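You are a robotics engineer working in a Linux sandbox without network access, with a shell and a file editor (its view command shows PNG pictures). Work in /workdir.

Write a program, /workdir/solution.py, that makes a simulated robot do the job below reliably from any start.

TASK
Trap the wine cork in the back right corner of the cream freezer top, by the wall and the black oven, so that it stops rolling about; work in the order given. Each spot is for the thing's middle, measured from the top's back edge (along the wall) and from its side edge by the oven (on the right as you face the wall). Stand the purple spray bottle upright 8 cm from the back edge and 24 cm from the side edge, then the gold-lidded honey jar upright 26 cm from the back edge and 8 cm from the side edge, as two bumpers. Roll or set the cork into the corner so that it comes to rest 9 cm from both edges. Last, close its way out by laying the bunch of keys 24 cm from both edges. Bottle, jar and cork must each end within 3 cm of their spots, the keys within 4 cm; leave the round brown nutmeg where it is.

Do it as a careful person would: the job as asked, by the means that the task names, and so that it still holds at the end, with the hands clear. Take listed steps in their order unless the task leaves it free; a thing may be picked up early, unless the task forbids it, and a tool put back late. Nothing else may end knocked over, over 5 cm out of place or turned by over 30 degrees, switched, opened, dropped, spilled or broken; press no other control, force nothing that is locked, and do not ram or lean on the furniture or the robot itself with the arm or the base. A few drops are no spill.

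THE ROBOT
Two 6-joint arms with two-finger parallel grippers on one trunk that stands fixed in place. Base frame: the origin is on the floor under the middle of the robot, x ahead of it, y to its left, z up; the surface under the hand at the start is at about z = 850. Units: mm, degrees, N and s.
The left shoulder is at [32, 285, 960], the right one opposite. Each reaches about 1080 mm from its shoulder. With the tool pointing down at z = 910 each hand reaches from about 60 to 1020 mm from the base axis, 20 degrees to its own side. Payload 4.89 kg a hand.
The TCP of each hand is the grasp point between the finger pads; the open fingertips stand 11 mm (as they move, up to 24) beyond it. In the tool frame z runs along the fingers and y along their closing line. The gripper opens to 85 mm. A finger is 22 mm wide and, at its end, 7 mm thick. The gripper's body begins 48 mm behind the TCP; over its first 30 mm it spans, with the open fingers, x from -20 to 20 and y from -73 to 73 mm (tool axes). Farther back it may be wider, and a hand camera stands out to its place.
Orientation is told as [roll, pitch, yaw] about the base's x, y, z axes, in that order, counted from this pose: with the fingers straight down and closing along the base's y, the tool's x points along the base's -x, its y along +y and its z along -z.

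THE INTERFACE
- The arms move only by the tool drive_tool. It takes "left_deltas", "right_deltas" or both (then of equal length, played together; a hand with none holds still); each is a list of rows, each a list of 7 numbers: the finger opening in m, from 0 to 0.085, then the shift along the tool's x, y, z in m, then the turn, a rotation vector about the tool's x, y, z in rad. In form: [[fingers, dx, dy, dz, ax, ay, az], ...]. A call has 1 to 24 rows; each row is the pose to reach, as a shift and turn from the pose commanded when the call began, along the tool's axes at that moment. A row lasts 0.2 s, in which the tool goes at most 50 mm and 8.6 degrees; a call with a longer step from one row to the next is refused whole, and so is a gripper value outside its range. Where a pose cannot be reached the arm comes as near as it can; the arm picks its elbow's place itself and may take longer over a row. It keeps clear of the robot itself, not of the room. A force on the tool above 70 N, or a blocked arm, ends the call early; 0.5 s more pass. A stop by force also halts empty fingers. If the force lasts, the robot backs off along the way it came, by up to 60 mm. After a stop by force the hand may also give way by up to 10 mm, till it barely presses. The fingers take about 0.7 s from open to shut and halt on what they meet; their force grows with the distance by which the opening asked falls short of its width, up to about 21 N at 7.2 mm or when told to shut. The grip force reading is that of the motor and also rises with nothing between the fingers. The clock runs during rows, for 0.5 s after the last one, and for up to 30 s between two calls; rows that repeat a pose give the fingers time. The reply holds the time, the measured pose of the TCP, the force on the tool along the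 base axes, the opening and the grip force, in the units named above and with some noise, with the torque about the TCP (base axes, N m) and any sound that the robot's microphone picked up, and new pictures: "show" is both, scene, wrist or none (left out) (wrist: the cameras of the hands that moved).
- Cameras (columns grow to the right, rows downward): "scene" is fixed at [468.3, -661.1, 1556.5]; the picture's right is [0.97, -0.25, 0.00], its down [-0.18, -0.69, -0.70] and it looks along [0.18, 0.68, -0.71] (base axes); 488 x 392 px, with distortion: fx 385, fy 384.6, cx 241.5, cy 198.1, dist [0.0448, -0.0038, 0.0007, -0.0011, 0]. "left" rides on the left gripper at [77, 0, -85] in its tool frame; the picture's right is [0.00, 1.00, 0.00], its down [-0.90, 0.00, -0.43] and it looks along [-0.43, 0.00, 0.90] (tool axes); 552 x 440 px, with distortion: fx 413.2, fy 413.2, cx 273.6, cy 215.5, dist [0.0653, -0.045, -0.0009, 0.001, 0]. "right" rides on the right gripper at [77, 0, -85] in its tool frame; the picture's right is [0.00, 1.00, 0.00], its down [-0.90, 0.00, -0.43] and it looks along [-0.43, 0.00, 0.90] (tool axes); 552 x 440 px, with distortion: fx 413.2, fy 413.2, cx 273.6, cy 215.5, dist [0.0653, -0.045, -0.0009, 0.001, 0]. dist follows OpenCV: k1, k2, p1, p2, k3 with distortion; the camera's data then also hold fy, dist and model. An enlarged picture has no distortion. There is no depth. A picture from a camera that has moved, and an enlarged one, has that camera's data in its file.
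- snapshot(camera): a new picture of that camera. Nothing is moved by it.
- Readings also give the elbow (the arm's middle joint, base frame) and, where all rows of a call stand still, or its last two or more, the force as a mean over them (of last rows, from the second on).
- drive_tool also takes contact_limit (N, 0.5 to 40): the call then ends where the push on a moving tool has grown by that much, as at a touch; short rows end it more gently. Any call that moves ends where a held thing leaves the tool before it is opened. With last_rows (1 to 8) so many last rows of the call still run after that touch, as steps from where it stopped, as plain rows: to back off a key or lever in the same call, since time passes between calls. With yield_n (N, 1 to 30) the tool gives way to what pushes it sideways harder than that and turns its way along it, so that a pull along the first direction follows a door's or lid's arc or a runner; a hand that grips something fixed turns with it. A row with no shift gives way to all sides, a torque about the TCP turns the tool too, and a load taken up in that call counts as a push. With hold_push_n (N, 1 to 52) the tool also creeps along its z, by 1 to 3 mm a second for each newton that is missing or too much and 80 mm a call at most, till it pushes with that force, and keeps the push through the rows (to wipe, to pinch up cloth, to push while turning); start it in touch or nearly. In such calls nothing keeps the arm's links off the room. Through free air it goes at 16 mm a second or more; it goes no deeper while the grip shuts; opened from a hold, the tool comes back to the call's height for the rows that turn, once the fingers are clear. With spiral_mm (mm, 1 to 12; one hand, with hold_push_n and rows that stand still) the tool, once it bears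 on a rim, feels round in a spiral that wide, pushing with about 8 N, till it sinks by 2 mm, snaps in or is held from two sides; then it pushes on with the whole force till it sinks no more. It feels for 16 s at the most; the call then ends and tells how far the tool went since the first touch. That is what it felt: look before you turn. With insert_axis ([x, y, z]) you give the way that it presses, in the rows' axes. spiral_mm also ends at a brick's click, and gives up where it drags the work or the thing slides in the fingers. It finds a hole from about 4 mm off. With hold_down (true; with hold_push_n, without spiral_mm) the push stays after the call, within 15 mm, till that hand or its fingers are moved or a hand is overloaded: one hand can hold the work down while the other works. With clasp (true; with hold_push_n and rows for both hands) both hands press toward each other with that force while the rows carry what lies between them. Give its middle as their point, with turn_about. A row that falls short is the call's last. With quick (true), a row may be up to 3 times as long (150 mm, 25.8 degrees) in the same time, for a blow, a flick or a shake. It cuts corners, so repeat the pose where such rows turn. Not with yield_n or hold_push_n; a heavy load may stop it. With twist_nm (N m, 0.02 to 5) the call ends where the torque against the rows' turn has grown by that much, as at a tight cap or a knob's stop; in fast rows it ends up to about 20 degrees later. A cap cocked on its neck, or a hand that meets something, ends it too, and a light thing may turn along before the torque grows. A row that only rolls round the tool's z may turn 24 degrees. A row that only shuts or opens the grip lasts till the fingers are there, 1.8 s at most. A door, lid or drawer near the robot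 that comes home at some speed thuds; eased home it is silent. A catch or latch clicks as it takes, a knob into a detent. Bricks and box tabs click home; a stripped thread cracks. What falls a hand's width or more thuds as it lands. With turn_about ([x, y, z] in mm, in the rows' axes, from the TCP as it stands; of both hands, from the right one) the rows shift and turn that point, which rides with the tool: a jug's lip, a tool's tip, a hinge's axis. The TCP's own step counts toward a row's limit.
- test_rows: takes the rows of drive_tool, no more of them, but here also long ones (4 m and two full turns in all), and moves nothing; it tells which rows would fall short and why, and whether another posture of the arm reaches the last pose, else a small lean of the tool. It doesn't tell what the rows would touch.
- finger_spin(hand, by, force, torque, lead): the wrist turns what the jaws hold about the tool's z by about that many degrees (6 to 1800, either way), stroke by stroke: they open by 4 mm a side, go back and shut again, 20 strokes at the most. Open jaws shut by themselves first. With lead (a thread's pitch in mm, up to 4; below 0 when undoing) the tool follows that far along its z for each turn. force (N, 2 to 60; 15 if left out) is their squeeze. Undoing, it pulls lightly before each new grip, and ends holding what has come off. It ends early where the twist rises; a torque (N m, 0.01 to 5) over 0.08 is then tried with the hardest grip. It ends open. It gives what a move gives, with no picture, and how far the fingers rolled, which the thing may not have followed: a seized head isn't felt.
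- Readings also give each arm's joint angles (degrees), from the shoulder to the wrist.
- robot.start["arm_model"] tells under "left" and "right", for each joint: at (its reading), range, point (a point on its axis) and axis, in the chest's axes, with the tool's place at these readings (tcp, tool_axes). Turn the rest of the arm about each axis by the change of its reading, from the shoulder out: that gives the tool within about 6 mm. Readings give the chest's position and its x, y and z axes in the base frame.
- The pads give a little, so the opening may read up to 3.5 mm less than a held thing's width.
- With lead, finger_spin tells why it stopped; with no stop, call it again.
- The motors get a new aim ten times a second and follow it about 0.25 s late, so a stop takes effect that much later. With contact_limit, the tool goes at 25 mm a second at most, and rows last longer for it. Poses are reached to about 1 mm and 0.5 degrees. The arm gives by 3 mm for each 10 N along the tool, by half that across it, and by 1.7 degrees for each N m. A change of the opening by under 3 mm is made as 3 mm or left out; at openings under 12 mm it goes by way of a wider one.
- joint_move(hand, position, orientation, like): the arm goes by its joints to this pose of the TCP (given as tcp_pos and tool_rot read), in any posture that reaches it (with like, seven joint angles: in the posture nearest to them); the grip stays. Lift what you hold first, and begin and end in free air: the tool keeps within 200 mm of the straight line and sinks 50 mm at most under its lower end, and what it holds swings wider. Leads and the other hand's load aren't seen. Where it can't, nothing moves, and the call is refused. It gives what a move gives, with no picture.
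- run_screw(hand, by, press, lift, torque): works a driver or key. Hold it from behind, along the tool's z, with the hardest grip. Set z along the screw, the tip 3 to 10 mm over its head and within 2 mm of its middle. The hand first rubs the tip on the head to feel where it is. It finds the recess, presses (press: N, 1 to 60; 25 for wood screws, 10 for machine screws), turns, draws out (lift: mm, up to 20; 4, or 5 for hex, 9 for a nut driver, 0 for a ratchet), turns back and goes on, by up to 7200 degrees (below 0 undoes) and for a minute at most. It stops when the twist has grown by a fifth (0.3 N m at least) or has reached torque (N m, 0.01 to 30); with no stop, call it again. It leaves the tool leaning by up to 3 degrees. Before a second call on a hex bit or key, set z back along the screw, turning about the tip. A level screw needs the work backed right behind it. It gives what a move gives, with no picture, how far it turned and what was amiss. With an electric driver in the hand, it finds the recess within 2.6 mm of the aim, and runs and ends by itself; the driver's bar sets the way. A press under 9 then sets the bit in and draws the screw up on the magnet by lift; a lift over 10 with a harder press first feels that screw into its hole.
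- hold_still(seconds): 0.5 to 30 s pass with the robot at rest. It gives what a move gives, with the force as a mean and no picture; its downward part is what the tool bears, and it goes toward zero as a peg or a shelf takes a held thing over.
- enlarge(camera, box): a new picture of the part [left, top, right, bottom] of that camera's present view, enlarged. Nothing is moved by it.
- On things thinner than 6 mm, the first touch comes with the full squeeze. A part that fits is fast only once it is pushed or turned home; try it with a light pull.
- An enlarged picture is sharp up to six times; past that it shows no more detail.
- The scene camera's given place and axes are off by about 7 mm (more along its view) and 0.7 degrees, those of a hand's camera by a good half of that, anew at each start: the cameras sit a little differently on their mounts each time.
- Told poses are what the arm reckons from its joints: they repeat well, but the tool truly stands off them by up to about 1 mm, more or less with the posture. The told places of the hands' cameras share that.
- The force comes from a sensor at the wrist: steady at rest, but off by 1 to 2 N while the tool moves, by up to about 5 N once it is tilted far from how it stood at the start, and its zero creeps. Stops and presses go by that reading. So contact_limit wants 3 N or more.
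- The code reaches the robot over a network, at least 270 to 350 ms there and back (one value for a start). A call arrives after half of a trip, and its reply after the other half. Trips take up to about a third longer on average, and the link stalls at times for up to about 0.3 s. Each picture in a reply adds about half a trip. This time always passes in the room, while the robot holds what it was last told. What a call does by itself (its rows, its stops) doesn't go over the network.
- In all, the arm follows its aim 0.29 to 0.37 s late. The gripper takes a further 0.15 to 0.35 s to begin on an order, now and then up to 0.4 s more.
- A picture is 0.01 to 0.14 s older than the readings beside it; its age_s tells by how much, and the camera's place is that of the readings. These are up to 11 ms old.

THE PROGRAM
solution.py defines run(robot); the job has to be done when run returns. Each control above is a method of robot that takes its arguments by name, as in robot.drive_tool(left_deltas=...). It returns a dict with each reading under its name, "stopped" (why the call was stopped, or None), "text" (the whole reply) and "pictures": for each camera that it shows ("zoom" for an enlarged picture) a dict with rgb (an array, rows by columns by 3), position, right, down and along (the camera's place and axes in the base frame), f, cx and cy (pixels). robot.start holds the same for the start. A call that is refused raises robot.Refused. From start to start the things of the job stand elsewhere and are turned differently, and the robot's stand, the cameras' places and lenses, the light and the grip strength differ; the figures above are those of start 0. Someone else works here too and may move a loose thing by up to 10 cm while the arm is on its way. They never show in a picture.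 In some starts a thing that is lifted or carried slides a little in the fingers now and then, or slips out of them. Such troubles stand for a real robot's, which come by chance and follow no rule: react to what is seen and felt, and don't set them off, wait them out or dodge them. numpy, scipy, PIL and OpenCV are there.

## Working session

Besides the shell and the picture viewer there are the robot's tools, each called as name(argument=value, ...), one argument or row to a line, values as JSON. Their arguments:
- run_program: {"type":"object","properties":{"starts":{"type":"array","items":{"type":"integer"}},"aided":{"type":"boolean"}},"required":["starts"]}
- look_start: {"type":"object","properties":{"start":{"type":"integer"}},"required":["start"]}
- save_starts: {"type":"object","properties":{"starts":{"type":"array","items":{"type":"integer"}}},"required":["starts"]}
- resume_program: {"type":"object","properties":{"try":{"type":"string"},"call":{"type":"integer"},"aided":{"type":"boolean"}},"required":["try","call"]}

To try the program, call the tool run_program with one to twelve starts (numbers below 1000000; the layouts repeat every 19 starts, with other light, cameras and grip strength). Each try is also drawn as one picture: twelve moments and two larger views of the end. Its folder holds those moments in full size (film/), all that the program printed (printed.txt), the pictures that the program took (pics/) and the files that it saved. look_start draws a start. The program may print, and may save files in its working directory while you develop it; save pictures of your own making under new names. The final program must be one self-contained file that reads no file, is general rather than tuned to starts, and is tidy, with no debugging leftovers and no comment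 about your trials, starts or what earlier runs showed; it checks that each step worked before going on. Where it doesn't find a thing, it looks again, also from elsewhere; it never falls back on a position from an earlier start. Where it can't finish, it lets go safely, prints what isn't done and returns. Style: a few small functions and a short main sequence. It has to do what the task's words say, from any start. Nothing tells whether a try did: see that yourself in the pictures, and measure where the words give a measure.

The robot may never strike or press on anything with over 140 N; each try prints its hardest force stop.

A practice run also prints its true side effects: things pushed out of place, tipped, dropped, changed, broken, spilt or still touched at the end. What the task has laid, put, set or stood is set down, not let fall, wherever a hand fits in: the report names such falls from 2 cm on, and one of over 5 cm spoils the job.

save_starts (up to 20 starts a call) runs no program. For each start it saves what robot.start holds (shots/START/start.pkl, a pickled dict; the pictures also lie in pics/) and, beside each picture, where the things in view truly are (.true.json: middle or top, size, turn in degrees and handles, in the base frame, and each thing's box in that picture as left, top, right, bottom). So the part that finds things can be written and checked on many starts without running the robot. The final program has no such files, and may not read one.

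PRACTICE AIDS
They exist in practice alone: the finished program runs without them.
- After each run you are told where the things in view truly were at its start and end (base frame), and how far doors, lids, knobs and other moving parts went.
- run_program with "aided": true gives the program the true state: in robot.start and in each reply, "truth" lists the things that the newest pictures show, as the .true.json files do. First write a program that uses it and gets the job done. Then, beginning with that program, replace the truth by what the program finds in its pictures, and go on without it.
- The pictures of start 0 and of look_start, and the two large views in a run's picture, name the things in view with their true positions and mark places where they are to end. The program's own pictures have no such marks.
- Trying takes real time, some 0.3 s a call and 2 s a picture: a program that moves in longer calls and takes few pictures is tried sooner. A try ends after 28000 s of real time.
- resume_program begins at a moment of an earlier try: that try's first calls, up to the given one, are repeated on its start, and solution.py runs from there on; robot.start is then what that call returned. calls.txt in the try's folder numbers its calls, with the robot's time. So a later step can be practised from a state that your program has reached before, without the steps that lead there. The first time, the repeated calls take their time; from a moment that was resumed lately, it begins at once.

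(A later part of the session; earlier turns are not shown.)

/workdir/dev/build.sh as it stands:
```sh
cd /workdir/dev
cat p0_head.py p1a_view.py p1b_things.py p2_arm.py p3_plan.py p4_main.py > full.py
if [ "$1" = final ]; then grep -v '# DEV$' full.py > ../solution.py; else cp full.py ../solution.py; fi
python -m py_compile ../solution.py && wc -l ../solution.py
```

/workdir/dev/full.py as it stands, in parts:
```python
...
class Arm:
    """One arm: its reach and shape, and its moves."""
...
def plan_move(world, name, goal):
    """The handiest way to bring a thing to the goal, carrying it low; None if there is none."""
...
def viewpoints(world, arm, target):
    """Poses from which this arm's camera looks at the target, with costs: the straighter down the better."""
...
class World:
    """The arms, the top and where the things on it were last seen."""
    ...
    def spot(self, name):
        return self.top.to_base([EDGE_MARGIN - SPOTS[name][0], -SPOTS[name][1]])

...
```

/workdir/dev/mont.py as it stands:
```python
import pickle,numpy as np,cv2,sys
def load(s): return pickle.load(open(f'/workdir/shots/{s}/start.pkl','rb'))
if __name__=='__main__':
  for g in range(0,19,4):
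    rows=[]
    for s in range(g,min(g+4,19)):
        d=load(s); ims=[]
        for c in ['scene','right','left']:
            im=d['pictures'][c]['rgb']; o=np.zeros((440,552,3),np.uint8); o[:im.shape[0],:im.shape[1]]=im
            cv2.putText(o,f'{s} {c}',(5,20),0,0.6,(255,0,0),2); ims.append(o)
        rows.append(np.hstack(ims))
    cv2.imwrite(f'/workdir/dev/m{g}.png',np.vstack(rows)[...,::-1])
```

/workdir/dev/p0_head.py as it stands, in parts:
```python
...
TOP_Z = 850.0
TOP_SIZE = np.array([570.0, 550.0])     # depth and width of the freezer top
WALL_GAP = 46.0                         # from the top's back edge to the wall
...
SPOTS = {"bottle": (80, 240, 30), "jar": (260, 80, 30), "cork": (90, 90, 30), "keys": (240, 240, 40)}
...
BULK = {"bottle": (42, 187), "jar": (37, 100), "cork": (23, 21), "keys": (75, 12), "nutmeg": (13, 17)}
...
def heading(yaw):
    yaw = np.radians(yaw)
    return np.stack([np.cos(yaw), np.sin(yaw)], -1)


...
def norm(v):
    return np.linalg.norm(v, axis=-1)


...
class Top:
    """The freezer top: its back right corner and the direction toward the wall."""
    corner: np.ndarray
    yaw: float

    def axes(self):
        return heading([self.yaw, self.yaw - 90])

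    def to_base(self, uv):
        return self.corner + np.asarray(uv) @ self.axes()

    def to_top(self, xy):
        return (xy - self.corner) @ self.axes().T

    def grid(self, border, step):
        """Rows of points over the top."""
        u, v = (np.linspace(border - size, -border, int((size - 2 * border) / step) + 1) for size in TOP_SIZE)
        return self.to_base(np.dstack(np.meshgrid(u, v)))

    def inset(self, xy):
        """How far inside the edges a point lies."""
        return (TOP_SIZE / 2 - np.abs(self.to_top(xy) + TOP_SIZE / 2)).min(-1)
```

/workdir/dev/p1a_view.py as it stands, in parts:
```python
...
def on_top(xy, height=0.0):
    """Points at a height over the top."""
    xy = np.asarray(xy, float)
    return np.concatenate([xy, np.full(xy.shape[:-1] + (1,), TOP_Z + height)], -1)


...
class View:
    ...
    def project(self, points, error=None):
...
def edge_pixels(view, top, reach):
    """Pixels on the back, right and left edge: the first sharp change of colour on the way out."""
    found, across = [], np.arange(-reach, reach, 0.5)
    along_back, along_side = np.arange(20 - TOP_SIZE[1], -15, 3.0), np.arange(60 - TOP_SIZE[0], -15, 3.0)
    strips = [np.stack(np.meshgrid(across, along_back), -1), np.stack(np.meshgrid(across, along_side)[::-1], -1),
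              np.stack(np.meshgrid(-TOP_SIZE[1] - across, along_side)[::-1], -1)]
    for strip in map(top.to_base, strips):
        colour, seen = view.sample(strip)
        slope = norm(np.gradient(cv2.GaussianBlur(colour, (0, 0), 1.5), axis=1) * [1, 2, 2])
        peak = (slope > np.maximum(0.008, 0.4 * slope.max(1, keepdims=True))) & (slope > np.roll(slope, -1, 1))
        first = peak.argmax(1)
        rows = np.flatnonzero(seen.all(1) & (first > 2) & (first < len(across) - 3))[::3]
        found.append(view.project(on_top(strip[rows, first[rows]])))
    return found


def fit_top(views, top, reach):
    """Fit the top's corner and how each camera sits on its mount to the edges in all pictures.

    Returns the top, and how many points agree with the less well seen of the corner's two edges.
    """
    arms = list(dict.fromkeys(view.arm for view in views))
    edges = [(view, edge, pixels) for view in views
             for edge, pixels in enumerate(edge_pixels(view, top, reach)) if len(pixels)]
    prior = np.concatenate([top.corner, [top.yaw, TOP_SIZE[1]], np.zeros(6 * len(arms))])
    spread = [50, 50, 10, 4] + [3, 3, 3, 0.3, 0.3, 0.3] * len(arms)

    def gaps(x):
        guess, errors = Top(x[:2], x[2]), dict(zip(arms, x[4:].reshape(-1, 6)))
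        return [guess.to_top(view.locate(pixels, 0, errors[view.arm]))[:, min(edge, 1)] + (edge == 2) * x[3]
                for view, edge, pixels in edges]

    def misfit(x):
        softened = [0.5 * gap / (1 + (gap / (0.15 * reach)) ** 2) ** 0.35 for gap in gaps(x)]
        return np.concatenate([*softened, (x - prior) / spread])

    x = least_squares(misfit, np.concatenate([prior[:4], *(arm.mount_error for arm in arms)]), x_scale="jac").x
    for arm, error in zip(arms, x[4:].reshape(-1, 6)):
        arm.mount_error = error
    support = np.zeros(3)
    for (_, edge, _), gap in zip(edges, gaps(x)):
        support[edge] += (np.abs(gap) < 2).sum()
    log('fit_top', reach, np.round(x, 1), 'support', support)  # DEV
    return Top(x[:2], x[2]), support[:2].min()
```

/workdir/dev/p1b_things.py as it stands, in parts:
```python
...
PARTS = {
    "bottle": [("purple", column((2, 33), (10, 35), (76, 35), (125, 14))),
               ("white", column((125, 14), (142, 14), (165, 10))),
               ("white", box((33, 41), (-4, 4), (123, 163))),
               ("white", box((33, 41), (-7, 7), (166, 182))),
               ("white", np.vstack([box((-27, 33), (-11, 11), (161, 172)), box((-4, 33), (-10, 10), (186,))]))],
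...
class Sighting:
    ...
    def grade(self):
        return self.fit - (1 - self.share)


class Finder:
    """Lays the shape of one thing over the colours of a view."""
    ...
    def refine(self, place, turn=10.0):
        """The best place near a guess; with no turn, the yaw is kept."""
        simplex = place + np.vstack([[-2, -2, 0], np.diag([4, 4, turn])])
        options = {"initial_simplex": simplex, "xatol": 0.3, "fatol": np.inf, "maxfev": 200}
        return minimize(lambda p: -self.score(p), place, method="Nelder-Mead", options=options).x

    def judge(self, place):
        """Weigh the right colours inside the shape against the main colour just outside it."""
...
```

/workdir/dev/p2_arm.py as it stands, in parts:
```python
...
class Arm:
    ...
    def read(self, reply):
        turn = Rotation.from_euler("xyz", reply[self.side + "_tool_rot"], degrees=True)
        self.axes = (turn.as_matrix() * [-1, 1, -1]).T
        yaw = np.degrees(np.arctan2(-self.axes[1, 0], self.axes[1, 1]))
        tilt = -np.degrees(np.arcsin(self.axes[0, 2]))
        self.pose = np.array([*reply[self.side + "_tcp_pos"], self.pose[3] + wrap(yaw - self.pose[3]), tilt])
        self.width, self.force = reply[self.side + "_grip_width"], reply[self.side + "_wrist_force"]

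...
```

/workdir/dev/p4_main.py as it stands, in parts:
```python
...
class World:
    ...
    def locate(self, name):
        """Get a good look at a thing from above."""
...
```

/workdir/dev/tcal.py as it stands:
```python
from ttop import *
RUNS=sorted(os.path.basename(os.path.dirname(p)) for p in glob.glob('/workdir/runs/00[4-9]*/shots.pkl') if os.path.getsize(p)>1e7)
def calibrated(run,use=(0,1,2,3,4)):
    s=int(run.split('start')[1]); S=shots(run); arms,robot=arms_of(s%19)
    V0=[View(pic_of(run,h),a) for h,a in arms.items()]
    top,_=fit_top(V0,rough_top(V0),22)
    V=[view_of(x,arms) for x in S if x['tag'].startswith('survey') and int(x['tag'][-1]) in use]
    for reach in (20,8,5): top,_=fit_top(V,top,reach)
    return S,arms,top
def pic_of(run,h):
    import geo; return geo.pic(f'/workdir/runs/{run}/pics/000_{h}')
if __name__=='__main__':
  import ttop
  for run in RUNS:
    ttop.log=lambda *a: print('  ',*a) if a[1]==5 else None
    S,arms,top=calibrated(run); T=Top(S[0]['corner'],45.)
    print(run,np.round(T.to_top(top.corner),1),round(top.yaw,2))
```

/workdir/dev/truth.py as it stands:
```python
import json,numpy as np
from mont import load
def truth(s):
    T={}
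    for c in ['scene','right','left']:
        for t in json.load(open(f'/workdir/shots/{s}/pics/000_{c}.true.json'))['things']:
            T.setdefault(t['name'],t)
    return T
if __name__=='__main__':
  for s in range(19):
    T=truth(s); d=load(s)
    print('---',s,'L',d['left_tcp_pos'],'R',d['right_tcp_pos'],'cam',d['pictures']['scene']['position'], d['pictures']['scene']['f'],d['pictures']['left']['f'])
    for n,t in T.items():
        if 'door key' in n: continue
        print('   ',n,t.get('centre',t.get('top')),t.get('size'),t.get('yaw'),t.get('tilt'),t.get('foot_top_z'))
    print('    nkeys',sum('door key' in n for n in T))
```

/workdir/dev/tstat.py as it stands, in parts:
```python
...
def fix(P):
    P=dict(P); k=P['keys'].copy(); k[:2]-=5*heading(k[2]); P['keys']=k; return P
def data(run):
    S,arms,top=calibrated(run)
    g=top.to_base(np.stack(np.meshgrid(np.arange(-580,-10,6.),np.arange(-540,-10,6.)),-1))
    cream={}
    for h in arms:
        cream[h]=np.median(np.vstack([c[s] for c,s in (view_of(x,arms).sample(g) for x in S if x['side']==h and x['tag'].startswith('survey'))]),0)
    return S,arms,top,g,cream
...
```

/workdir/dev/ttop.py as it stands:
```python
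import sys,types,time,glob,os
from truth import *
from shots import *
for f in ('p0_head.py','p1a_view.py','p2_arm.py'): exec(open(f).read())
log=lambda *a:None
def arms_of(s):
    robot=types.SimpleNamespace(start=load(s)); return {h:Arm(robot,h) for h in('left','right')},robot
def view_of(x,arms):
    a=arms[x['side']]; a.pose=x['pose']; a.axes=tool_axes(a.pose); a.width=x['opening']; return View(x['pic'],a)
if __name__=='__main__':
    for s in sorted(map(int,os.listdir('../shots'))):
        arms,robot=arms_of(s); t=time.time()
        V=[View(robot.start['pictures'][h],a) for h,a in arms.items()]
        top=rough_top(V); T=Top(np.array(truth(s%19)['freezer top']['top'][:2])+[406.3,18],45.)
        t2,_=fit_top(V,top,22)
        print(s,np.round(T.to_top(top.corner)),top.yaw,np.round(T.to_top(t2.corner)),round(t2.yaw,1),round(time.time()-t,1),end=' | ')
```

View /workdir/dev/sheet.png

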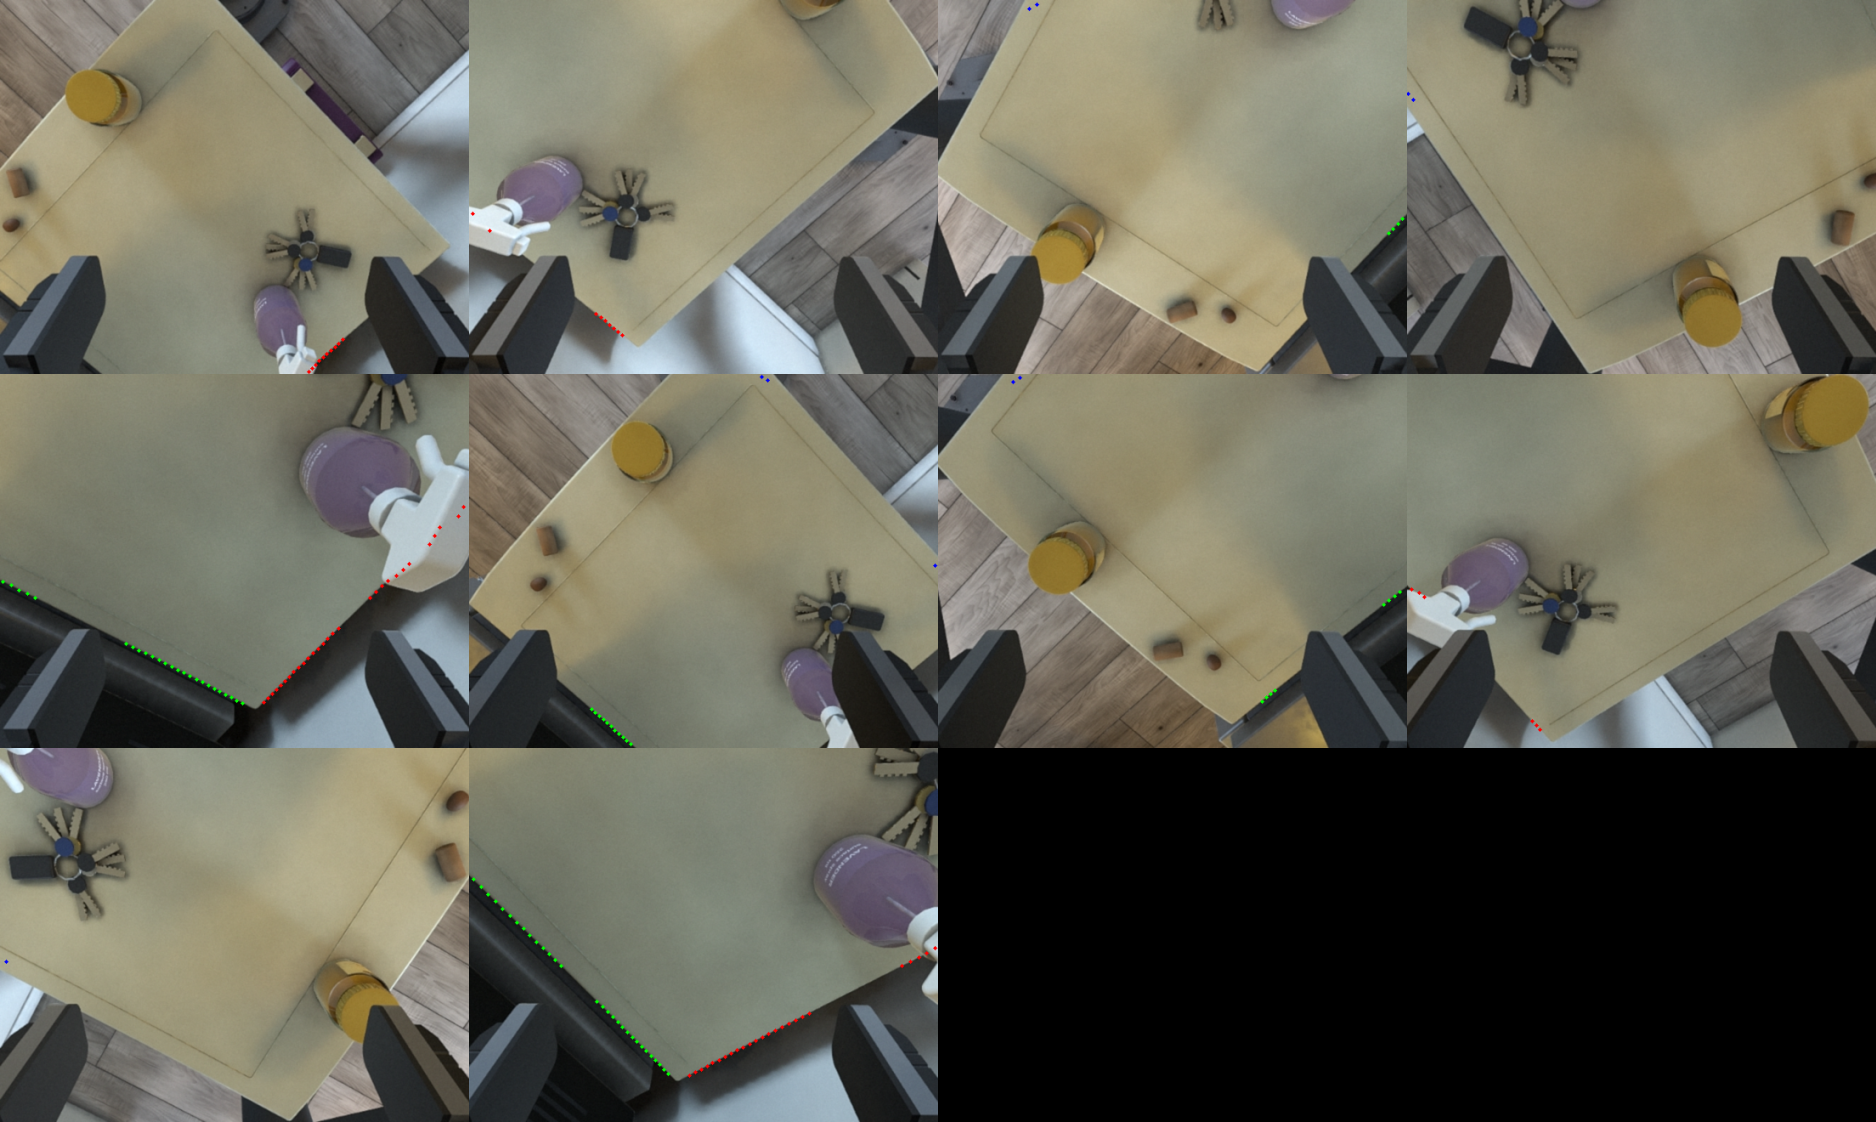

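```bash
cd /workdir/dev; python -c "
from truth import *
print([(s,truth(s)['freezer top']['size']) for s in range(19)])
print({s:(truth(s)['spray bottle']['size'],truth(s)['honey jar']['size'],truth(s)['cork']['size']) for s in (0,1,2,15)})"
python - <<'EOF'
s=open('p0_head.py').read()
s=s.replace('''    """The freezer top: its back right corner and the direction toward the wall."""
    corner: np.ndarray
    yaw: float
''','''    """The freezer top: its back right corner, the direction toward the wall and its width."""
    corner: np.ndarray
    yaw: float
    width: float = TOP_SIZE[1]
''')
open('p0_head.py','w').write(s)
s=open('p1a_view.py').read()
s=s.replace("np.meshgrid(-TOP_SIZE[1] - across, along_side)","np.meshgrid(-top.width - across, along_side)").replace("return Top(x[:2], x[2]), support","return Top(x[:2], x[2], x[3]), support")
open('p1a_view.py','w').write(s)
EOF
sed -i 's/if a\[1\]==5 else None/if a[1]<21 else None/' tcal.py; python tcal.py
```

```text
[(0, [520.0, 500.0]), (1, [520.0, 500.0]), (2, [520.0, 500.0]), (3, [520.0, 500.0]), (4, [520.0, 500.0]), (5, [520.0, 500.0]), (6, [520.0, 500.0]), (7, [520.0, 500.0]), (8, [520.0, 500.0]), (9, [520.0, 500.0]), (10, [520.0, 500.0]), (11, [520.0, 500.0]), (12, [520.0, 500.0]), (13, [520.0, 500.0]), (14, [520.0, 500.0]), (15, [520.0, 500.0]), (16, [520.0, 500.0]), (17, [520.0, 500.0]), (18, [520.0, 500.0])]
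{0: ([79.0, 74.0, 185.0], [72.0, 72.0, 100.0], [21.0, 42.0, 21.0]), 1: ([79.0, 74.0, 185.0], [72.0, 72.0, 100.0], [21.0, 42.0, 21.0]), 2: ([79.0, 74.0, 185.0], [72.0, 72.0, 100.0], [21.0, 42.0, 21.0]), 15: ([79.0, 74.0, 185.0], [72.0, 72.0, 100.0], [21.0, 42.0, 21.0])}
   fit_top 20 [1061.8  -30.7   45.2  557.9   -0.1    0.1   -7.1   -0.2    0.1    0.2    1.9    0.9    5.6    0.1   -0.2   -0.2] support [ 74.  46. 242.]
   fit_top 8 [1061.2  -31.1   45.1  557.3   -0.5   -0.2   -6.6   -0.1    0.1    0.1    2.4    1.     6.2    0.    -0.1   -0.2] support [ 90.  55. 258.]
   fit_top 5 [1060.8  -31.    45.2  556.9   -0.8   -0.5   -6.    -0.1    0.     0.2    2.5    0.3    6.2    0.1   -0.1   -0.2] support [ 86.  57. 264.]
004_start0 [-11.7   2.5] 45.15
   fit_top 20 [1067.8  -29.5   45.3  563.3    0.1    0.6   -0.    -0.2    0.1    0.5    1.5   -0.4    5.9   -0.2   -0.3    0.5] support [ 53.  66. 244.]
   fit_top 8 [1067.9  -29.5   45.2  562.6   -1.    -0.8   -0.2   -0.1    0.     0.4    2.2   -0.5    5.4   -0.2   -0.2    0.4] support [ 43.  65. 259.]
   fit_top 5 [1067.6  -29.8   45.1  561.8   -0.9   -1.2    0.    -0.1    0.1    0.3    2.2   -1.5    5.2   -0.1   -0.2    0.2] support [ 46.  58. 265.]
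005_start1 [-6.   6.5] 45.06
   fit_top 20 [1064.   -30.6   45.   558.2   -0.8   -0.2    3.    -0.1    0.1    0.2    1.8    1.8    1.3    0.2   -0.2    0.3] support [ 67.  53. 168.]
   fit_top 8 [1064.7  -31.7   44.8  558.5   -1.7   -0.     2.2   -0.1    0.1    0.1    2.1    2.9    0.7    0.    -0.1    0.2] support [ 86.  69. 176.]
   fit_top 5 [1064.8  -31.9   44.8  558.3   -1.7    0.     2.5   -0.1    0.1   -0.     1.9    2.9    0.5   -0.    -0.1    0.1] support [ 89.  76. 188.]
005_start15 [-9.5  5.9] 44.82
   fit_top 20 [1099.   -65.5   45.2  559.8    5.3    0.6   -5.3    0.3   -0.3    0.5    1.9    1.2   -1.6    0.3   -0.3   -0. ] support [ 89.  61. 228.]
   fit_top 8 [1097.1  -66.7   45.2  558.4    3.3    1.3   -3.3    0.2   -0.4    0.5    3.7    1.8   -0.4    0.2   -0.1   -0. ] support [ 62.  71. 247.]
   fit_top 5 [1095.5  -67.7   45.1  557.     2.9    0.7   -1.2    0.3   -0.4    0.4    3.6    1.9    0.8    0.2   -0.1   -0.1] support [ 54.  74. 249.]
005_start2 [-13.8   2.8] 45.12
   fit_top 20 [1095.6    2.    44.8  554.4    1.2   -3.2   -0.7    0.2    0.2   -0.2   -5.4   -0.1    5.9   -0.1    0.1   -0.5] support [ 71.  57. 208.]
   fit_top 8 [1096.3    3.1   44.9  555.1    0.5   -1.9   -2.     0.     0.1   -0.1   -4.3    0.9    5.3   -0.1    0.2   -0.4] support [ 83.  54. 243.]
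   fit_top 5 [1096.2    3.7   45.   554.9   -0.    -1.3   -2.2   -0.     0.    -0.    -3.6    1.1    5.4   -0.1    0.2   -0.4] support [ 85.  53. 246.]
005_start4 [-12.3   2.3] 44.98
   fit_top 20 [1133.8  -30.5   45.3  559.2   -0.6    0.4   -1.4   -0.     0.     0.1    1.8   -1.7   -5.9    0.5    0.1    0.2] support [ 56.  63. 260.]
   fit_top 8 [1133.1  -31.3   45.2  558.3   -1.2    0.2   -0.4    0.     0.     0.1    1.5   -1.4   -5.     0.4    0.1    0.1] support [ 72.  71. 279.]
   fit_top 5 [1132.2  -32.1   45.2  557.1   -1.5   -0.7    0.8    0.1   -0.     0.1    1.1   -1.    -3.8    0.4    0.1    0. ] support [ 71.  62. 284.]
005_start5 [-12.2   3.5] 45.15
   fit_top 20 [1062.7  -31.2   45.2  555.9   -3.4    2.9    0.3   -0.3   -0.1    0.2   -0.8   -1.7   -5.6   -0.2    0.2    0.6] support [ 60.  66. 263.]
   fit_top 8 [1062.2  -32.3   45.1  555.5   -2.6    1.5    1.3   -0.2   -0.     0.2   -2.    -1.8   -4.9   -0.2    0.1    0.6] support [ 77.  69. 283.]
   fit_top 5 [1061.8  -33.3   45.   555.    -2.     0.4    2.2   -0.1    0.     0.1   -2.8   -1.7   -4.4   -0.2    0.     0.5] support [ 82.  58. 288.]
005_start7 [-12.6   4.8] 45.02
```

```bash
cd /workdir/dev; cat > tbundle.py <<'EOF'
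from tstat import *
import pickle
H={'bottle':76,'jar':97,'keys':8,'cork':10.5,'nutmeg':8.5}
out={}
for run in RUNS[int(sys.argv[1])::2]:
    S,arms,top,g,cream=data(run)
    for h in arms: arms[h].cream=cream[h]
    M=[]
    for i,x in enumerate(S):
        t=x['tag'].split()[0]
        if t not in('survey','look','hover','check'): continue
        v=view_of(x,arms); P=fix(x['places'])
        for n in PARTS:
            if t!='survey' and not x['tag'].endswith(n): continue
            f=Finder(v,n,top,P); s=f.judge(f.refine(P[n]))
            if s.grade()>0.45 and norm(s.place[:2]-P[n][:2])<12: M.append((i,t,n,v.project(on_top(s.place[:2],H[n])),P[n][:2]))
    out[run]=M
pickle.dump(out,open(f'/tmp/marks{sys.argv[1]}.pkl','wb'))
EOF
cat > tbundle2.py <<'EOF'
from tstat import *
import pickle
H={'bottle':76,'jar':97,'keys':8,'cork':10.5,'nutmeg':8.5}
MM={**pickle.load(open('/tmp/marks0.pkl','rb')),**pickle.load(open('/tmp/marks1.pkl','rb'))}
def fit(views,top,reach,marks,wl,wm):
    arms=list(dict.fromkeys(v.arm for v in views))
    edges=[(v,e,p) for v in views for e,p in enumerate(edge_pixels(v,top,reach)) if len(p) and (e<2 or wl)]
    prior=np.concatenate([top.corner,[top.yaw,555],np.zeros(12)]); spread=[50,50,10,4]+[3,3,3,.3,.3,.3]*2
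    def mis(x):
        T=Top(x[:2],x[2]); E=dict(zip(arms,x[4:].reshape(-1,6))); r=[]
        for v,e,p in edges:
            g=T.to_top(v.locate(p,0,E[v.arm]))[:,min(e,1)]+(e==2)*x[3]; r.append((wl if e==2 else 0.5)*g/(1+(g/(0.15*reach))**2)**0.35)
        for n in H:
            xy=np.array([v.locate(p,H[n],E[v.arm])[0] for v,nn,p in marks if nn==n])
            if len(xy) and wm: g=(xy-xy.mean(0)).ravel(); r.append(wm*g/(1+(g/2)**2)**0.25)
        return np.concatenate([*r,(x-prior)/spread])
    x=least_squares(mis,prior,x_scale='jac').x
    for a,e in zip(arms,x[4:].reshape(-1,6)): a.mount_error=e
    return Top(x[:2],x[2],x[3])
for run in RUNS:
    S,arms,top0=calibrated(run); V={i:view_of(x,arms) for i,x in enumerate(S) if i<10 or any(m[0]==i for m in MM[run])}
    marks=[(V[i],n,p) for i,t,n,p,_ in MM[run] if t=='survey']; print(run,len(marks)); m0={h:a.mount_error for h,a in arms.items()}
    for wl,wm in ((None,None),(0.5,0),(0,0),(0.1,0),(0,1),(0.1,1),(0,2)):
        for h,a in arms.items(): a.mount_error=m0[h]*(wl is not None)
        top=top0
        if wl is not None:
            for reach in (8,5): top=fit([V[i] for i in range(10)],top,reach,marks,wl,wm)
        E=np.array([norm(V[i].locate(p,H[n])[0]-xy) for i,t,n,p,xy in MM[run] if t!='survey'])
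        print('    ',wl,wm,'err mean %.1f max %.1f'%(E.mean(),E.max()),np.round(Top(S[0]['corner'],45.).to_top(top.corner),1),round(top.yaw,2))
EOF
export OMP_NUM_THREADS=1; (python tbundle.py 0 & python tbundle.py 1; wait); python tbundle2.py
```

```text
004_start0 21
     None None err mean 3.3 max 6.1 [-11.7   2.5] 45.15
     0.5 0 err mean 1.2 max 2.4 [-11.1   3. ] 45.16
     0 0 err mean 2.9 max 5.1 [-11.7   3.1] 45.11
     0.1 0 err mean 3.0 max 5.3 [-12.3   2.3] 45.12
     0 1 err mean 0.9 max 1.4 [-10.5   4.1] 45.03
     0.1 1 err mean 0.9 max 1.4 [-10.7   3.9] 45.03
     0 2 err mean 0.9 max 1.6 [-9.9  4.8] 45.04
005_start1 23
     None None err mean 2.9 max 4.6 [-6.   6.5] 45.06
     0.5 0 err mean 1.8 max 2.4 [-5.4  6.9] 45.07
     0 0 err mean 3.0 max 4.8 [-8.   9.8] 44.77
     0.1 0 err mean 2.8 max 4.5 [-9.2  8.2] 44.8
     0 1 err mean 1.6 max 2.6 [-7.9  5.1] 45.2
     0.1 1 err mean 1.6 max 2.4 [-7.9  4.8] 45.2
     0 2 err mean 1.6 max 2.7 [-8.1  4.3] 45.25
005_start15 25
     None None err mean 3.9 max 5.4 [-9.5  5.9] 44.82
     0.5 0 err mean 1.9 max 4.0 [-8.8  6.4] 44.85
     0 0 err mean 1.7 max 3.1 [-10.4   6.1] 44.71
     0.1 0 err mean 1.7 max 3.1 [-10.6   5.9] 44.71
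     0 1 err mean 1.5 max 2.5 [-9.   5.7] 44.88
     0.1 1 err mean 1.5 max 2.5 [-9.2  5.4] 44.88
     0 2 err mean 1.6 max 2.4 [-8.5  5.8] 44.92
005_start2 29
     None None err mean 5.3 max 7.8 [-13.8   2.8] 45.12
     0.5 0 err mean 2.4 max 5.7 [-13.1   3.2] 45.14
     0 0 err mean 2.8 max 5.3 [-14.4   1.2] 44.94
     0.1 0 err mean 2.7 max 4.9 [-14.    1.5] 44.93
     0 1 err mean 2.3 max 3.8 [-11.1   1.8] 45.14
     0.1 1 err mean 2.3 max 3.8 [-11.1   1.8] 45.14
     0 2 err mean 2.7 max 4.2 [-9.7  2.5] 45.17
005_start4 24
     None None err mean 2.9 max 4.9 [-12.3   2.3] 44.98
     0.5 0 err mean 2.2 max 3.4 [-11.7   2.7] 45.0
     0 0 err mean 2.9 max 5.2 [-12.8   1.1] 45.13
     0.1 0 err mean 2.7 max 4.8 [-12.5   1.7] 45.11
     0 1 err mean 1.9 max 2.9 [-13.9   1.3] 45.02
     0.1 1 err mean 1.9 max 2.9 [-13.9   1.4] 45.02
     0 2 err mean 1.7 max 3.2 [-14.8   0.6] 44.96
005_start5 24
     None None err mean 1.8 max 3.0 [-12.2   3.5] 45.15
     0.5 0 err mean 2.4 max 4.2 [-11.5   3.9] 45.18
     0 0 err mean 3.5 max 5.1 [-10.4   3.7] 45.2
     0.1 0 err mean 3.0 max 4.6 [-11.4   3. ] 45.17
     0 1 err mean 2.4 max 4.0 [-10.2   4.9] 45.09
     0.1 1 err mean 2.3 max 4.0 [-10.5   4.6] 45.07
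     0 2 err mean 3.0 max 4.5 [-8.9  5.6] 45.14
005_start7 27
     None None err mean 5.3 max 7.7 [-12.6   4.8] 45.02
     0.5 0 err mean 2.3 max 3.6 [-11.9   5.3] 45.03
     0 0 err mean 3.9 max 5.6 [-11.4   3.4] 44.92
     0.1 0 err mean 3.9 max 5.6 [-11.3   3.5] 44.93
     0 1 err mean 2.1 max 3.1 [-9.6  5. ] 44.98
     0.1 1 err mean 2.1 max 3.1 [-9.8  4.9] 44.95
     0 2 err mean 2.1 max 3.8 [-7.7  7.1] 44.99
```

```bash
cd /workdir/dev; sed -i 's/\[570.0, 550.0\]/[570.0, 554.0]/' p0_head.py; sh build.sh; cat > tplan.py <<'EOF'
import sys,time,types
from truth import *
exec(open('full.py').read())
def true_places(T):
    P={}
    b=T['spray bottle']; P['bottle']=np.array([*(b['centre'][:2]+2.5*heading(b['yaw'])),b['yaw']+180])
    P['jar']=np.array([*T['honey jar']['centre'][:2],0]); c=T['cork']; P['cork']=np.array([*c['centre'][:2],c['yaw']+90])
    k=T['key bunch']; P['keys']=np.array([*(k['centre'][:2]+14*heading(k['yaw'])),k['yaw']+180]); P['nutmeg']=np.array([*T['nutmeg']['centre'][:2],0])
    return P
def world_of(s):
    T=truth(s); robot=types.SimpleNamespace(start=load(s)); w=World.__new__(World)
    w.top=Top(Top(np.array(T['freezer top']['top'][:2])+[406.3,18],45.).to_base([-11,4]),45.); w.places=true_places(T); w.arms=[Arm(robot,'left'),Arm(robot,'right')]
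    for a in w.arms: a.pose=a.home
    return w
if __name__=='__main__':
  for s in range(19):
    w=world_of(s); o=[]
    log=lambda *a: o.append(f'{a[1]} {a[2][0]} c{a[4]} g{a[6]} t{a[7][4]:.0f}/{a[8][4]:.0f} v{a[10]}')
    t=time.time()
    for n in SPOTS:
        p=plan_move(w,n,w.spot(n))
        if p is None: o.append('NO PLAN '+n)
        for xy in (w.places[n][:2],w.spot(n)):
            if not [x for a in w.arms for x in viewpoints(w,a,on_top(xy,BULK[n][1]))]: o.append('NOVIEW '+n)
        w.places[n]=np.array([*w.spot(n),0])
    print(s,' | '.join(o),round(time.time()-t,1))
EOF
python tplan.py
```

```text
925 ../solution.py
0 bottle r c51 g0 t20/20 v0 | jar r c11 g0 t5/5 v2 | cork r c34 g0 t0/15 v1 | keys l c71 g0 t5/5 v1 1.2
1 bottle l c29 g0 t10/10 v0 | jar r c11 g0 t5/5 v0 | cork r c91 g0 t0/15 v1 | keys l c16 g0 t0/0 v1 0.9
2 bottle l c38 g0 t15/15 v0 | jar r c1 g0 t0/0 v1 | cork r c54 g0 t0/-20 v1 | keys l c15 g0 t0/0 v0 0.7
3 bottle r c66 g0 t30/30 v0 | jar r c11 g0 t5/5 v0 | cork r c48 g0 t0/-15 v1 | keys l c14 g0 t0/0 v1 0.8
4 bottle r c201 g3 t40/40 v0 | jar r c11 g0 t5/5 v0 | cork r c76 g0 t0/30 v0 | keys l c18 g0 t0/0 v0 0.6
5 bottle r c181 g3 t40/40 v0 | jar r c11 g0 t5/5 v0 | cork r c77 g0 t0/35 v1 | keys l c17 g0 t0/0 v1 0.6
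6 bottle r c55 g0 t20/20 v0 | jar r c11 g0 t5/5 v1 | cork r c34 g0 t0/15 v1 | keys l c14 g0 t0/0 v1 0.9
7 bottle r c82 g0 t40/40 v0 | jar r c11 g0 t5/5 v1 | cork r c47 g0 t0/15 v1 | keys l c15 g0 t0/0 v0 0.8
8 bottle l c56 g0 t20/20 v0 | jar r c11 g0 t5/5 v0 | cork r c45 g0 t0/15 v1 | keys l c17 g0 t0/0 v0 0.8
9 bottle r c42 g0 t15/15 v0 | jar r c1 g0 t0/0 v1 | cork r c20 g0 t0/10 v1 | keys l c17 g0 t0/0 v1 0.8
10 bottle r c82 g0 t35/35 v0 | jar r c11 g0 t5/5 v0 | cork r c81 g0 t0/35 v1 | keys l c18 g0 t0/0 v0 0.7
11 bottle r c86 g0 t35/35 v0 | jar r c11 g0 t5/5 v0 | cork r c100 g0 t0/35 v1 | keys l c15 g0 t0/0 v0 0.6
12 bottle l c31 g0 t10/10 v0 | jar r c11 g0 t5/5 v0 | cork r c47 g0 t0/-15 v1 | keys l c17 g0 t0/0 v1 0.7
13 bottle l c23 g0 t10/10 v0 | jar r c11 g0 t5/5 v0 | cork r c46 g0 t0/15 v1 | keys l c15 g0 t0/0 v0 0.9
14 bottle l c57 g0 t20/20 v0 | jar r c1 g0 t0/0 v0 | cork r c53 g0 t0/20 v1 | keys l c15 g0 t0/0 v0 1.0
15 bottle l c123 g2 t35/35 v0 | jar r c11 g0 t5/5 v1 | cork r c47 g0 t0/-15 v1 | keys l c14 g0 t0/0 v0 0.6
16 bottle r c93 g0 t35/35 v0 | jar r c11 g0 t5/5 v1 | cork r c67 g0 t0/30 v1 | keys l c15 g0 t0/0 v1 0.6
17 bottle l c44 g0 t10/10 v0 | jar r c11 g0 t5/5 v0 | cork r c47 g0 t0/-15 v1 | keys l c20 g0 t0/0 v1 0.8
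18 bottle l c34 g0 t10/10 v0 | jar r c11 g0 t5/5 v2 | cork r c80 g0 t-15/-15 v3 | keys l c16 g0 t0/0 v0 1.0
```

run_program(
  starts=[3,8,10,18],
)

```text
start 3: the program ran to its end; ended at 321 s after 114 calls; force stops 0; side effects: none; picture: runs/008_start3/film.png
truly, at the start (base frame, mm): spray bottle middle [946.0, 1.0, 943.0], turned 31.0 degrees; freezer top top [661.0, -39.0, 850.0], turned -135.0 degrees; honey jar middle [545.0, 15.0, 900.0], turned 16.0 degrees; cork middle [595.0, -353.0, 860.0], turned -62.0 degrees; key bunch middle [734.0, 136.0, 856.0], turned -67.0 degrees; nutmeg middle [718.0, -230.0, 858.0], turned -135.0 degrees; seventh door key middle [715.0, 96.0, 851.0], turned to 0.0 degrees (shut -14.0, open 14.0); eighth door key middle [719.0, 90.0, 855.0], turned to 0.0 degrees (shut -14.0, open 14.0); third door key middle [769.0, 131.0, 858.0], turned to -0.0 degrees (shut -14.0, open 14.0); fifth door key middle [752.0, 81.0, 855.0], turned to 0.0 degrees (shut -14.0, open 14.0); sixth door key middle [762.0, 87.0, 858.0], turned to 0.0 degrees (shut -14.0, open 14.0); fourth door key middle [759.0, 84.0, 851.0], turned to 0.0 degrees (shut -14.0, open 14.0); first door key middle [774.0, 126.0, 851.0], turned to 0.0 degrees (shut -14.0, open 14.0); second door key middle [777.0, 117.0, 855.0], turned to -0.0 degrees (shut -14.0, open 14.0)
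truly, at the end (base frame, mm): spray bottle middle [840.0, 84.0, 943.0], turned 25.0 degrees; freezer top top [661.0, -39.0, 850.0], turned -135.0 degrees; honey jar middle [828.0, -154.0, 900.0], turned 14.0 degrees; cork middle [931.0, -32.0, 861.0], turned -145.0 degrees; key bunch middle [720.0, -15.0, 856.0], turned -66.0 degrees
truly, parts that move: seventh door key turns from -14 (shut) to 14 (open) degrees: 0 at the start, -0.1 to 0 on the way, -0.1 at the end; eighth door key turns from -14 (shut) to 14 (open) degrees: 0 at the start, 0 to 0 on the way, -0 at the end; third door key turns from -14 (shut) to 14 (open) degrees: -0 at the start, -0 to -0 on the way, -0 at the end; fifth door key turns from -14 (shut) to 14 (open) degrees: 0 at the start, 0 to 0 on the way, -0 at the end; sixth door key turns from -14 (shut) to 14 (open) degrees: 0 at the start, 0 to 0 on the way, -0 at the end; fourth door key turns from -14 (shut) to 14 (open) degrees: 0 at the start, -0.2 to 0 on the way, -0.2 at the end; first door key turns from -14 (shut) to 14 (open) degrees: 0 at the start, -0.1 to 0.9 on the way, 0.9 at the end; second door key turns from -14 (shut) to 14 (open) degrees: -0 at the start, -0 to -0 on the way, -0 at the end

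start 8: the program ran to its end; ended at 361 s after 127 calls; force stops 0; side effects: none; picture: runs/008_start8/film.png
truly, at the start (base frame, mm): spray bottle middle [847.0, -57.0, 943.0], turned 113.0 degrees; freezer top top [661.0, -39.0, 850.0], turned -135.0 degrees; honey jar middle [617.0, -127.0, 900.0], turned 1.0 degrees; cork middle [537.0, -39.0, 860.0], turned -42.0 degrees; key bunch middle [507.0, 122.0, 856.0], turned -94.0 degrees; nutmeg middle [643.0, -305.0, 858.0], turned -135.0 degrees; third door key middle [537.0, 102.0, 858.0], turned to -0.0 degrees (shut -14.0, open 14.0); first door key middle [539.0, 95.0, 851.0], turned to 0.0 degrees (shut -14.0, open 14.0); second door key middle [537.0, 86.0, 855.0], turned to -0.0 degrees (shut -14.0, open 14.0); eighth door key middle [474.0, 88.0, 855.0], turned to 0.0 degrees (shut -14.0, open 14.0); seventh door key middle [472.0, 94.0, 851.0], turned to 0.0 degrees (shut -14.0, open 14.0); sixth door key middle [511.0, 65.0, 858.0], turned to 0.0 degrees (shut -14.0, open 14.0); fifth door key middle [499.0, 65.0, 855.0], turned to 0.0 degrees (shut -14.0, open 14.0); fourth door key middle [506.0, 64.0, 851.0], turned to 0.0 degrees (shut -14.0, open 14.0); spray trigger middle [858.0, -84.0, 991.0], turned to -0.0 degrees (shut 0.0, open 20.0); dishwasher power button middle [679.0, -540.0, 768.0], slid to -0.0 (shut 0.0, open 3.0)
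truly, at the end (base frame, mm): spray bottle middle [842.0, 85.0, 943.0], turned 165.0 degrees; freezer top top [661.0, -39.0, 850.0], turned -135.0 degrees; honey jar middle [827.0, -155.0, 900.0], turned 1.0 degrees; cork middle [936.0, -30.0, 861.0], turned -155.0 degrees; key bunch middle [728.0, -13.0, 856.0], turned -95.0 degrees; nutmeg middle [643.0, -305.0, 858.0], turned -135.0 degrees
truly, parts that move: third door key turns from -14 (shut) to 14 (open) degrees: -0 at the start, -0.1 to -0 on the way, -0.1 at the end; first door key turns from -14 (shut) to 14 (open) degrees: 0 at the start, -0.1 to 0 on the way, -0.1 at the end; second door key turns from -14 (shut) to 14 (open) degrees: -0 at the start, -0.2 to -0 on the way, -0.2 at the end; eighth door key turns from -14 (shut) to 14 (open) degrees: 0 at the start, -0.2 to 0 on the way, -0.2 at the end; seventh door key turns from -14 (shut) to 14 (open) degrees: 0 at the start, -0.2 to 0 on the way, -0.2 at the end; sixth door key turns from -14 (shut) to 14 (open) degrees: 0 at the start, -0.2 to 0 on the way, -0.2 at the end; fifth door key turns from -14 (shut) to 14 (open) degrees: 0 at the start, -0.2 to 0 on the way, -0.2 at the end; fourth door key turns from -14 (shut) to 14 (open) degrees: 0 at the start, -0.6 to 0 on the way, -0.6 at the end
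Trying again: the right arm stopped: stopped in row 16 (right hand): the held thing left the tool; the commanded pose is now the measured one.

start 10: the program ran to its end; ended at 421 s after 153 calls; force stops 0; side effects: none; picture: runs/008_start10/film.png
truly, at the start (base frame, mm): spray bottle middle [843.0, -184.0, 943.0], turned -119.0 degrees; freezer top top [732.0, -39.0, 850.0], turned -135.0 degrees; honey jar middle [557.0, 81.0, 900.0], turned 31.0 degrees; cork middle [660.0, -249.0, 860.0], turned -42.0 degrees; key bunch middle [623.0, 191.0, 856.0], turned -90.0 degrees; eighth door key middle [592.0, 155.0, 855.0], turned to 0.0 degrees (shut -14.0, open 14.0); seventh door key middle [590.0, 161.0, 851.0], turned to 0.0 degrees (shut -14.0, open 14.0); fifth door key middle [619.0, 134.0, 855.0], turned to 0.0 degrees (shut -14.0, open 14.0); sixth door key middle [630.0, 135.0, 858.0], turned to 0.0 degrees (shut -14.0, open 14.0); fourth door key middle [626.0, 134.0, 851.0], turned to 0.0 degrees (shut -14.0, open 14.0); third door key middle [654.0, 173.0, 858.0], turned to -0.0 degrees (shut -14.0, open 14.0); second door key middle [655.0, 157.0, 855.0], turned to -0.0 degrees (shut -14.0, open 14.0); first door key middle [656.0, 167.0, 851.0], turned to 0.0 degrees (shut -14.0, open 14.0); nutmeg middle [724.0, -294.0, 858.0], turned -135.0 degrees
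truly, at the end (base frame, mm): spray bottle middle [910.0, 83.0, 943.0], turned -125.0 degrees; freezer top top [732.0, -39.0, 850.0], turned -135.0 degrees; honey jar middle [896.0, -155.0, 900.0], turned 38.0 degrees; cork middle [1011.0, -27.0, 861.0], turned 25.0 degrees; key bunch middle [795.0, -13.0, 856.0], turned -85.0 degrees
truly, parts that move: eighth door key turns from -14 (shut) to 14 (open) degrees: 0 at the start, 0 to 0 on the way, -0 at the end; seventh door key turns from -14 (shut) to 14 (open) degrees: 0 at the start, -0.1 to 0 on the way, -0.1 at the end; fifth door key turns from -14 (shut) to 14 (open) degrees: 0 at the start, 0 to 0 on the way, -0 at the end; sixth door key turns from -14 (shut) to 14 (open) degrees: 0 at the start, 0 to 0 on the way, -0 at the end; fourth door key turns from -14 (shut) to 14 (open) degrees: 0 at the start, -0.8 to 0 on the way, -0.8 at the end; third door key turns from -14 (shut) to 14 (open) degrees: -0 at the start, -0 to -0 on the way, -0 at the end; second door key turns from -14 (shut) to 14 (open) degrees: -0 at the start, -0 to -0 on the way, -0 at the end; first door key turns from -14 (shut) to 14 (open) degrees: 0 at the start, -0.3 to 0 on the way, -0.3 at the end
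Trying again: the right arm stopped: stopped in row 10 (right hand): the force on the tool changed by as much as was asked; the commanded pose now lies on the row's line, as far along as the tool got.
Trying again: the cork is no longer where it was.
Trying again: the cork is no longer where it was.
Trying again: the cork is no longer where it was.

start 18: the program ran to its end; ended at 379 s after 140 calls; force stops 0; side effects: none; picture: runs/008_start18/film.png
truly, at the start (base frame, mm): spray bottle middle [770.0, 66.0, 943.0], turned 65.0 degrees; freezer top top [661.0, -39.0, 850.0], turned -135.0 degrees; honey jar middle [523.0, -156.0, 900.0], turned -45.0 degrees; cork middle [751.0, -163.0, 860.0], turned -148.0 degrees; key bunch middle [590.0, 234.0, 856.0], turned -81.0 degrees; spray trigger middle [757.0, 39.0, 991.0], turned to -0.0 degrees (shut 0.0, open 20.0); eighth door key middle [565.0, 193.0, 855.0], turned to 0.0 degrees (shut -14.0, open 14.0); sixth door key middle [606.0, 180.0, 858.0], turned to 0.0 degrees (shut -14.0, open 14.0); fifth door key middle [595.0, 177.0, 855.0], turned to 0.0 degrees (shut -14.0, open 14.0); seventh door key middle [562.0, 200.0, 851.0], turned to 0.0 degrees (shut -14.0, open 14.0); fourth door key middle [602.0, 178.0, 851.0], turned to 0.0 degrees (shut -14.0, open 14.0); nutmeg middle [644.0, -247.0, 858.0], turned -135.0 degrees; third door key middle [623.0, 221.0, 858.0], turned to -0.0 degrees (shut -14.0, open 14.0); second door key middle [628.0, 205.0, 855.0], turned to -0.0 degrees (shut -14.0, open 14.0); first door key middle [627.0, 215.0, 851.0], turned to 0.0 degrees (shut -14.0, open 14.0)
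truly, at the end (base frame, mm): spray bottle middle [836.0, 83.0, 943.0], turned 35.0 degrees; freezer top top [661.0, -39.0, 850.0], turned -135.0 degrees; honey jar middle [823.0, -154.0, 900.0], turned -42.0 degrees; cork middle [936.0, -28.0, 860.0], turned -145.0 degrees; key bunch middle [723.0, -16.0, 856.0], turned -75.0 degrees; nutmeg middle [644.0, -247.0, 858.0], turned -135.0 degrees
truly, parts that move: spray trigger turns from 0 (shut) to 20 (open) degrees: -0 at the start, -0 to -0 on the way, -0 at the end; eighth door key turns from -14 (shut) to 14 (open) degrees: 0 at the start, 0 to 0 on the way, -0 at the end; sixth door key turns from -14 (shut) to 14 (open) degrees: 0 at the start, 0 to 0 on the way, 0 at the end; fifth door key turns from -14 (shut) to 14 (open) degrees: 0 at the start, 0 to 0 on the way, -0 at the end; seventh door key turns from -14 (shut) to 14 (open) degrees: 0 at the start, -0.1 to 0 on the way, -0.1 at the end; fourth door key turns from -14 (shut) to 14 (open) degrees: 0 at the start, -0.3 to 0 on the way, -0.3 at the end; third door key turns from -14 (shut) to 14 (open) degrees: -0 at the start, -0 to -0 on the way, 0 at the end; second door key turns from -14 (shut) to 14 (open) degrees: -0 at the start, -0 to -0 on the way, 0 at the end
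Trying again: the jar is no longer where it was.
Trying again: the right arm stopped: stopped in row 6 (right hand): the force on the tool changed by as much as was asked; the commanded pose now lies on the row's line, as far along as the tool got.
```

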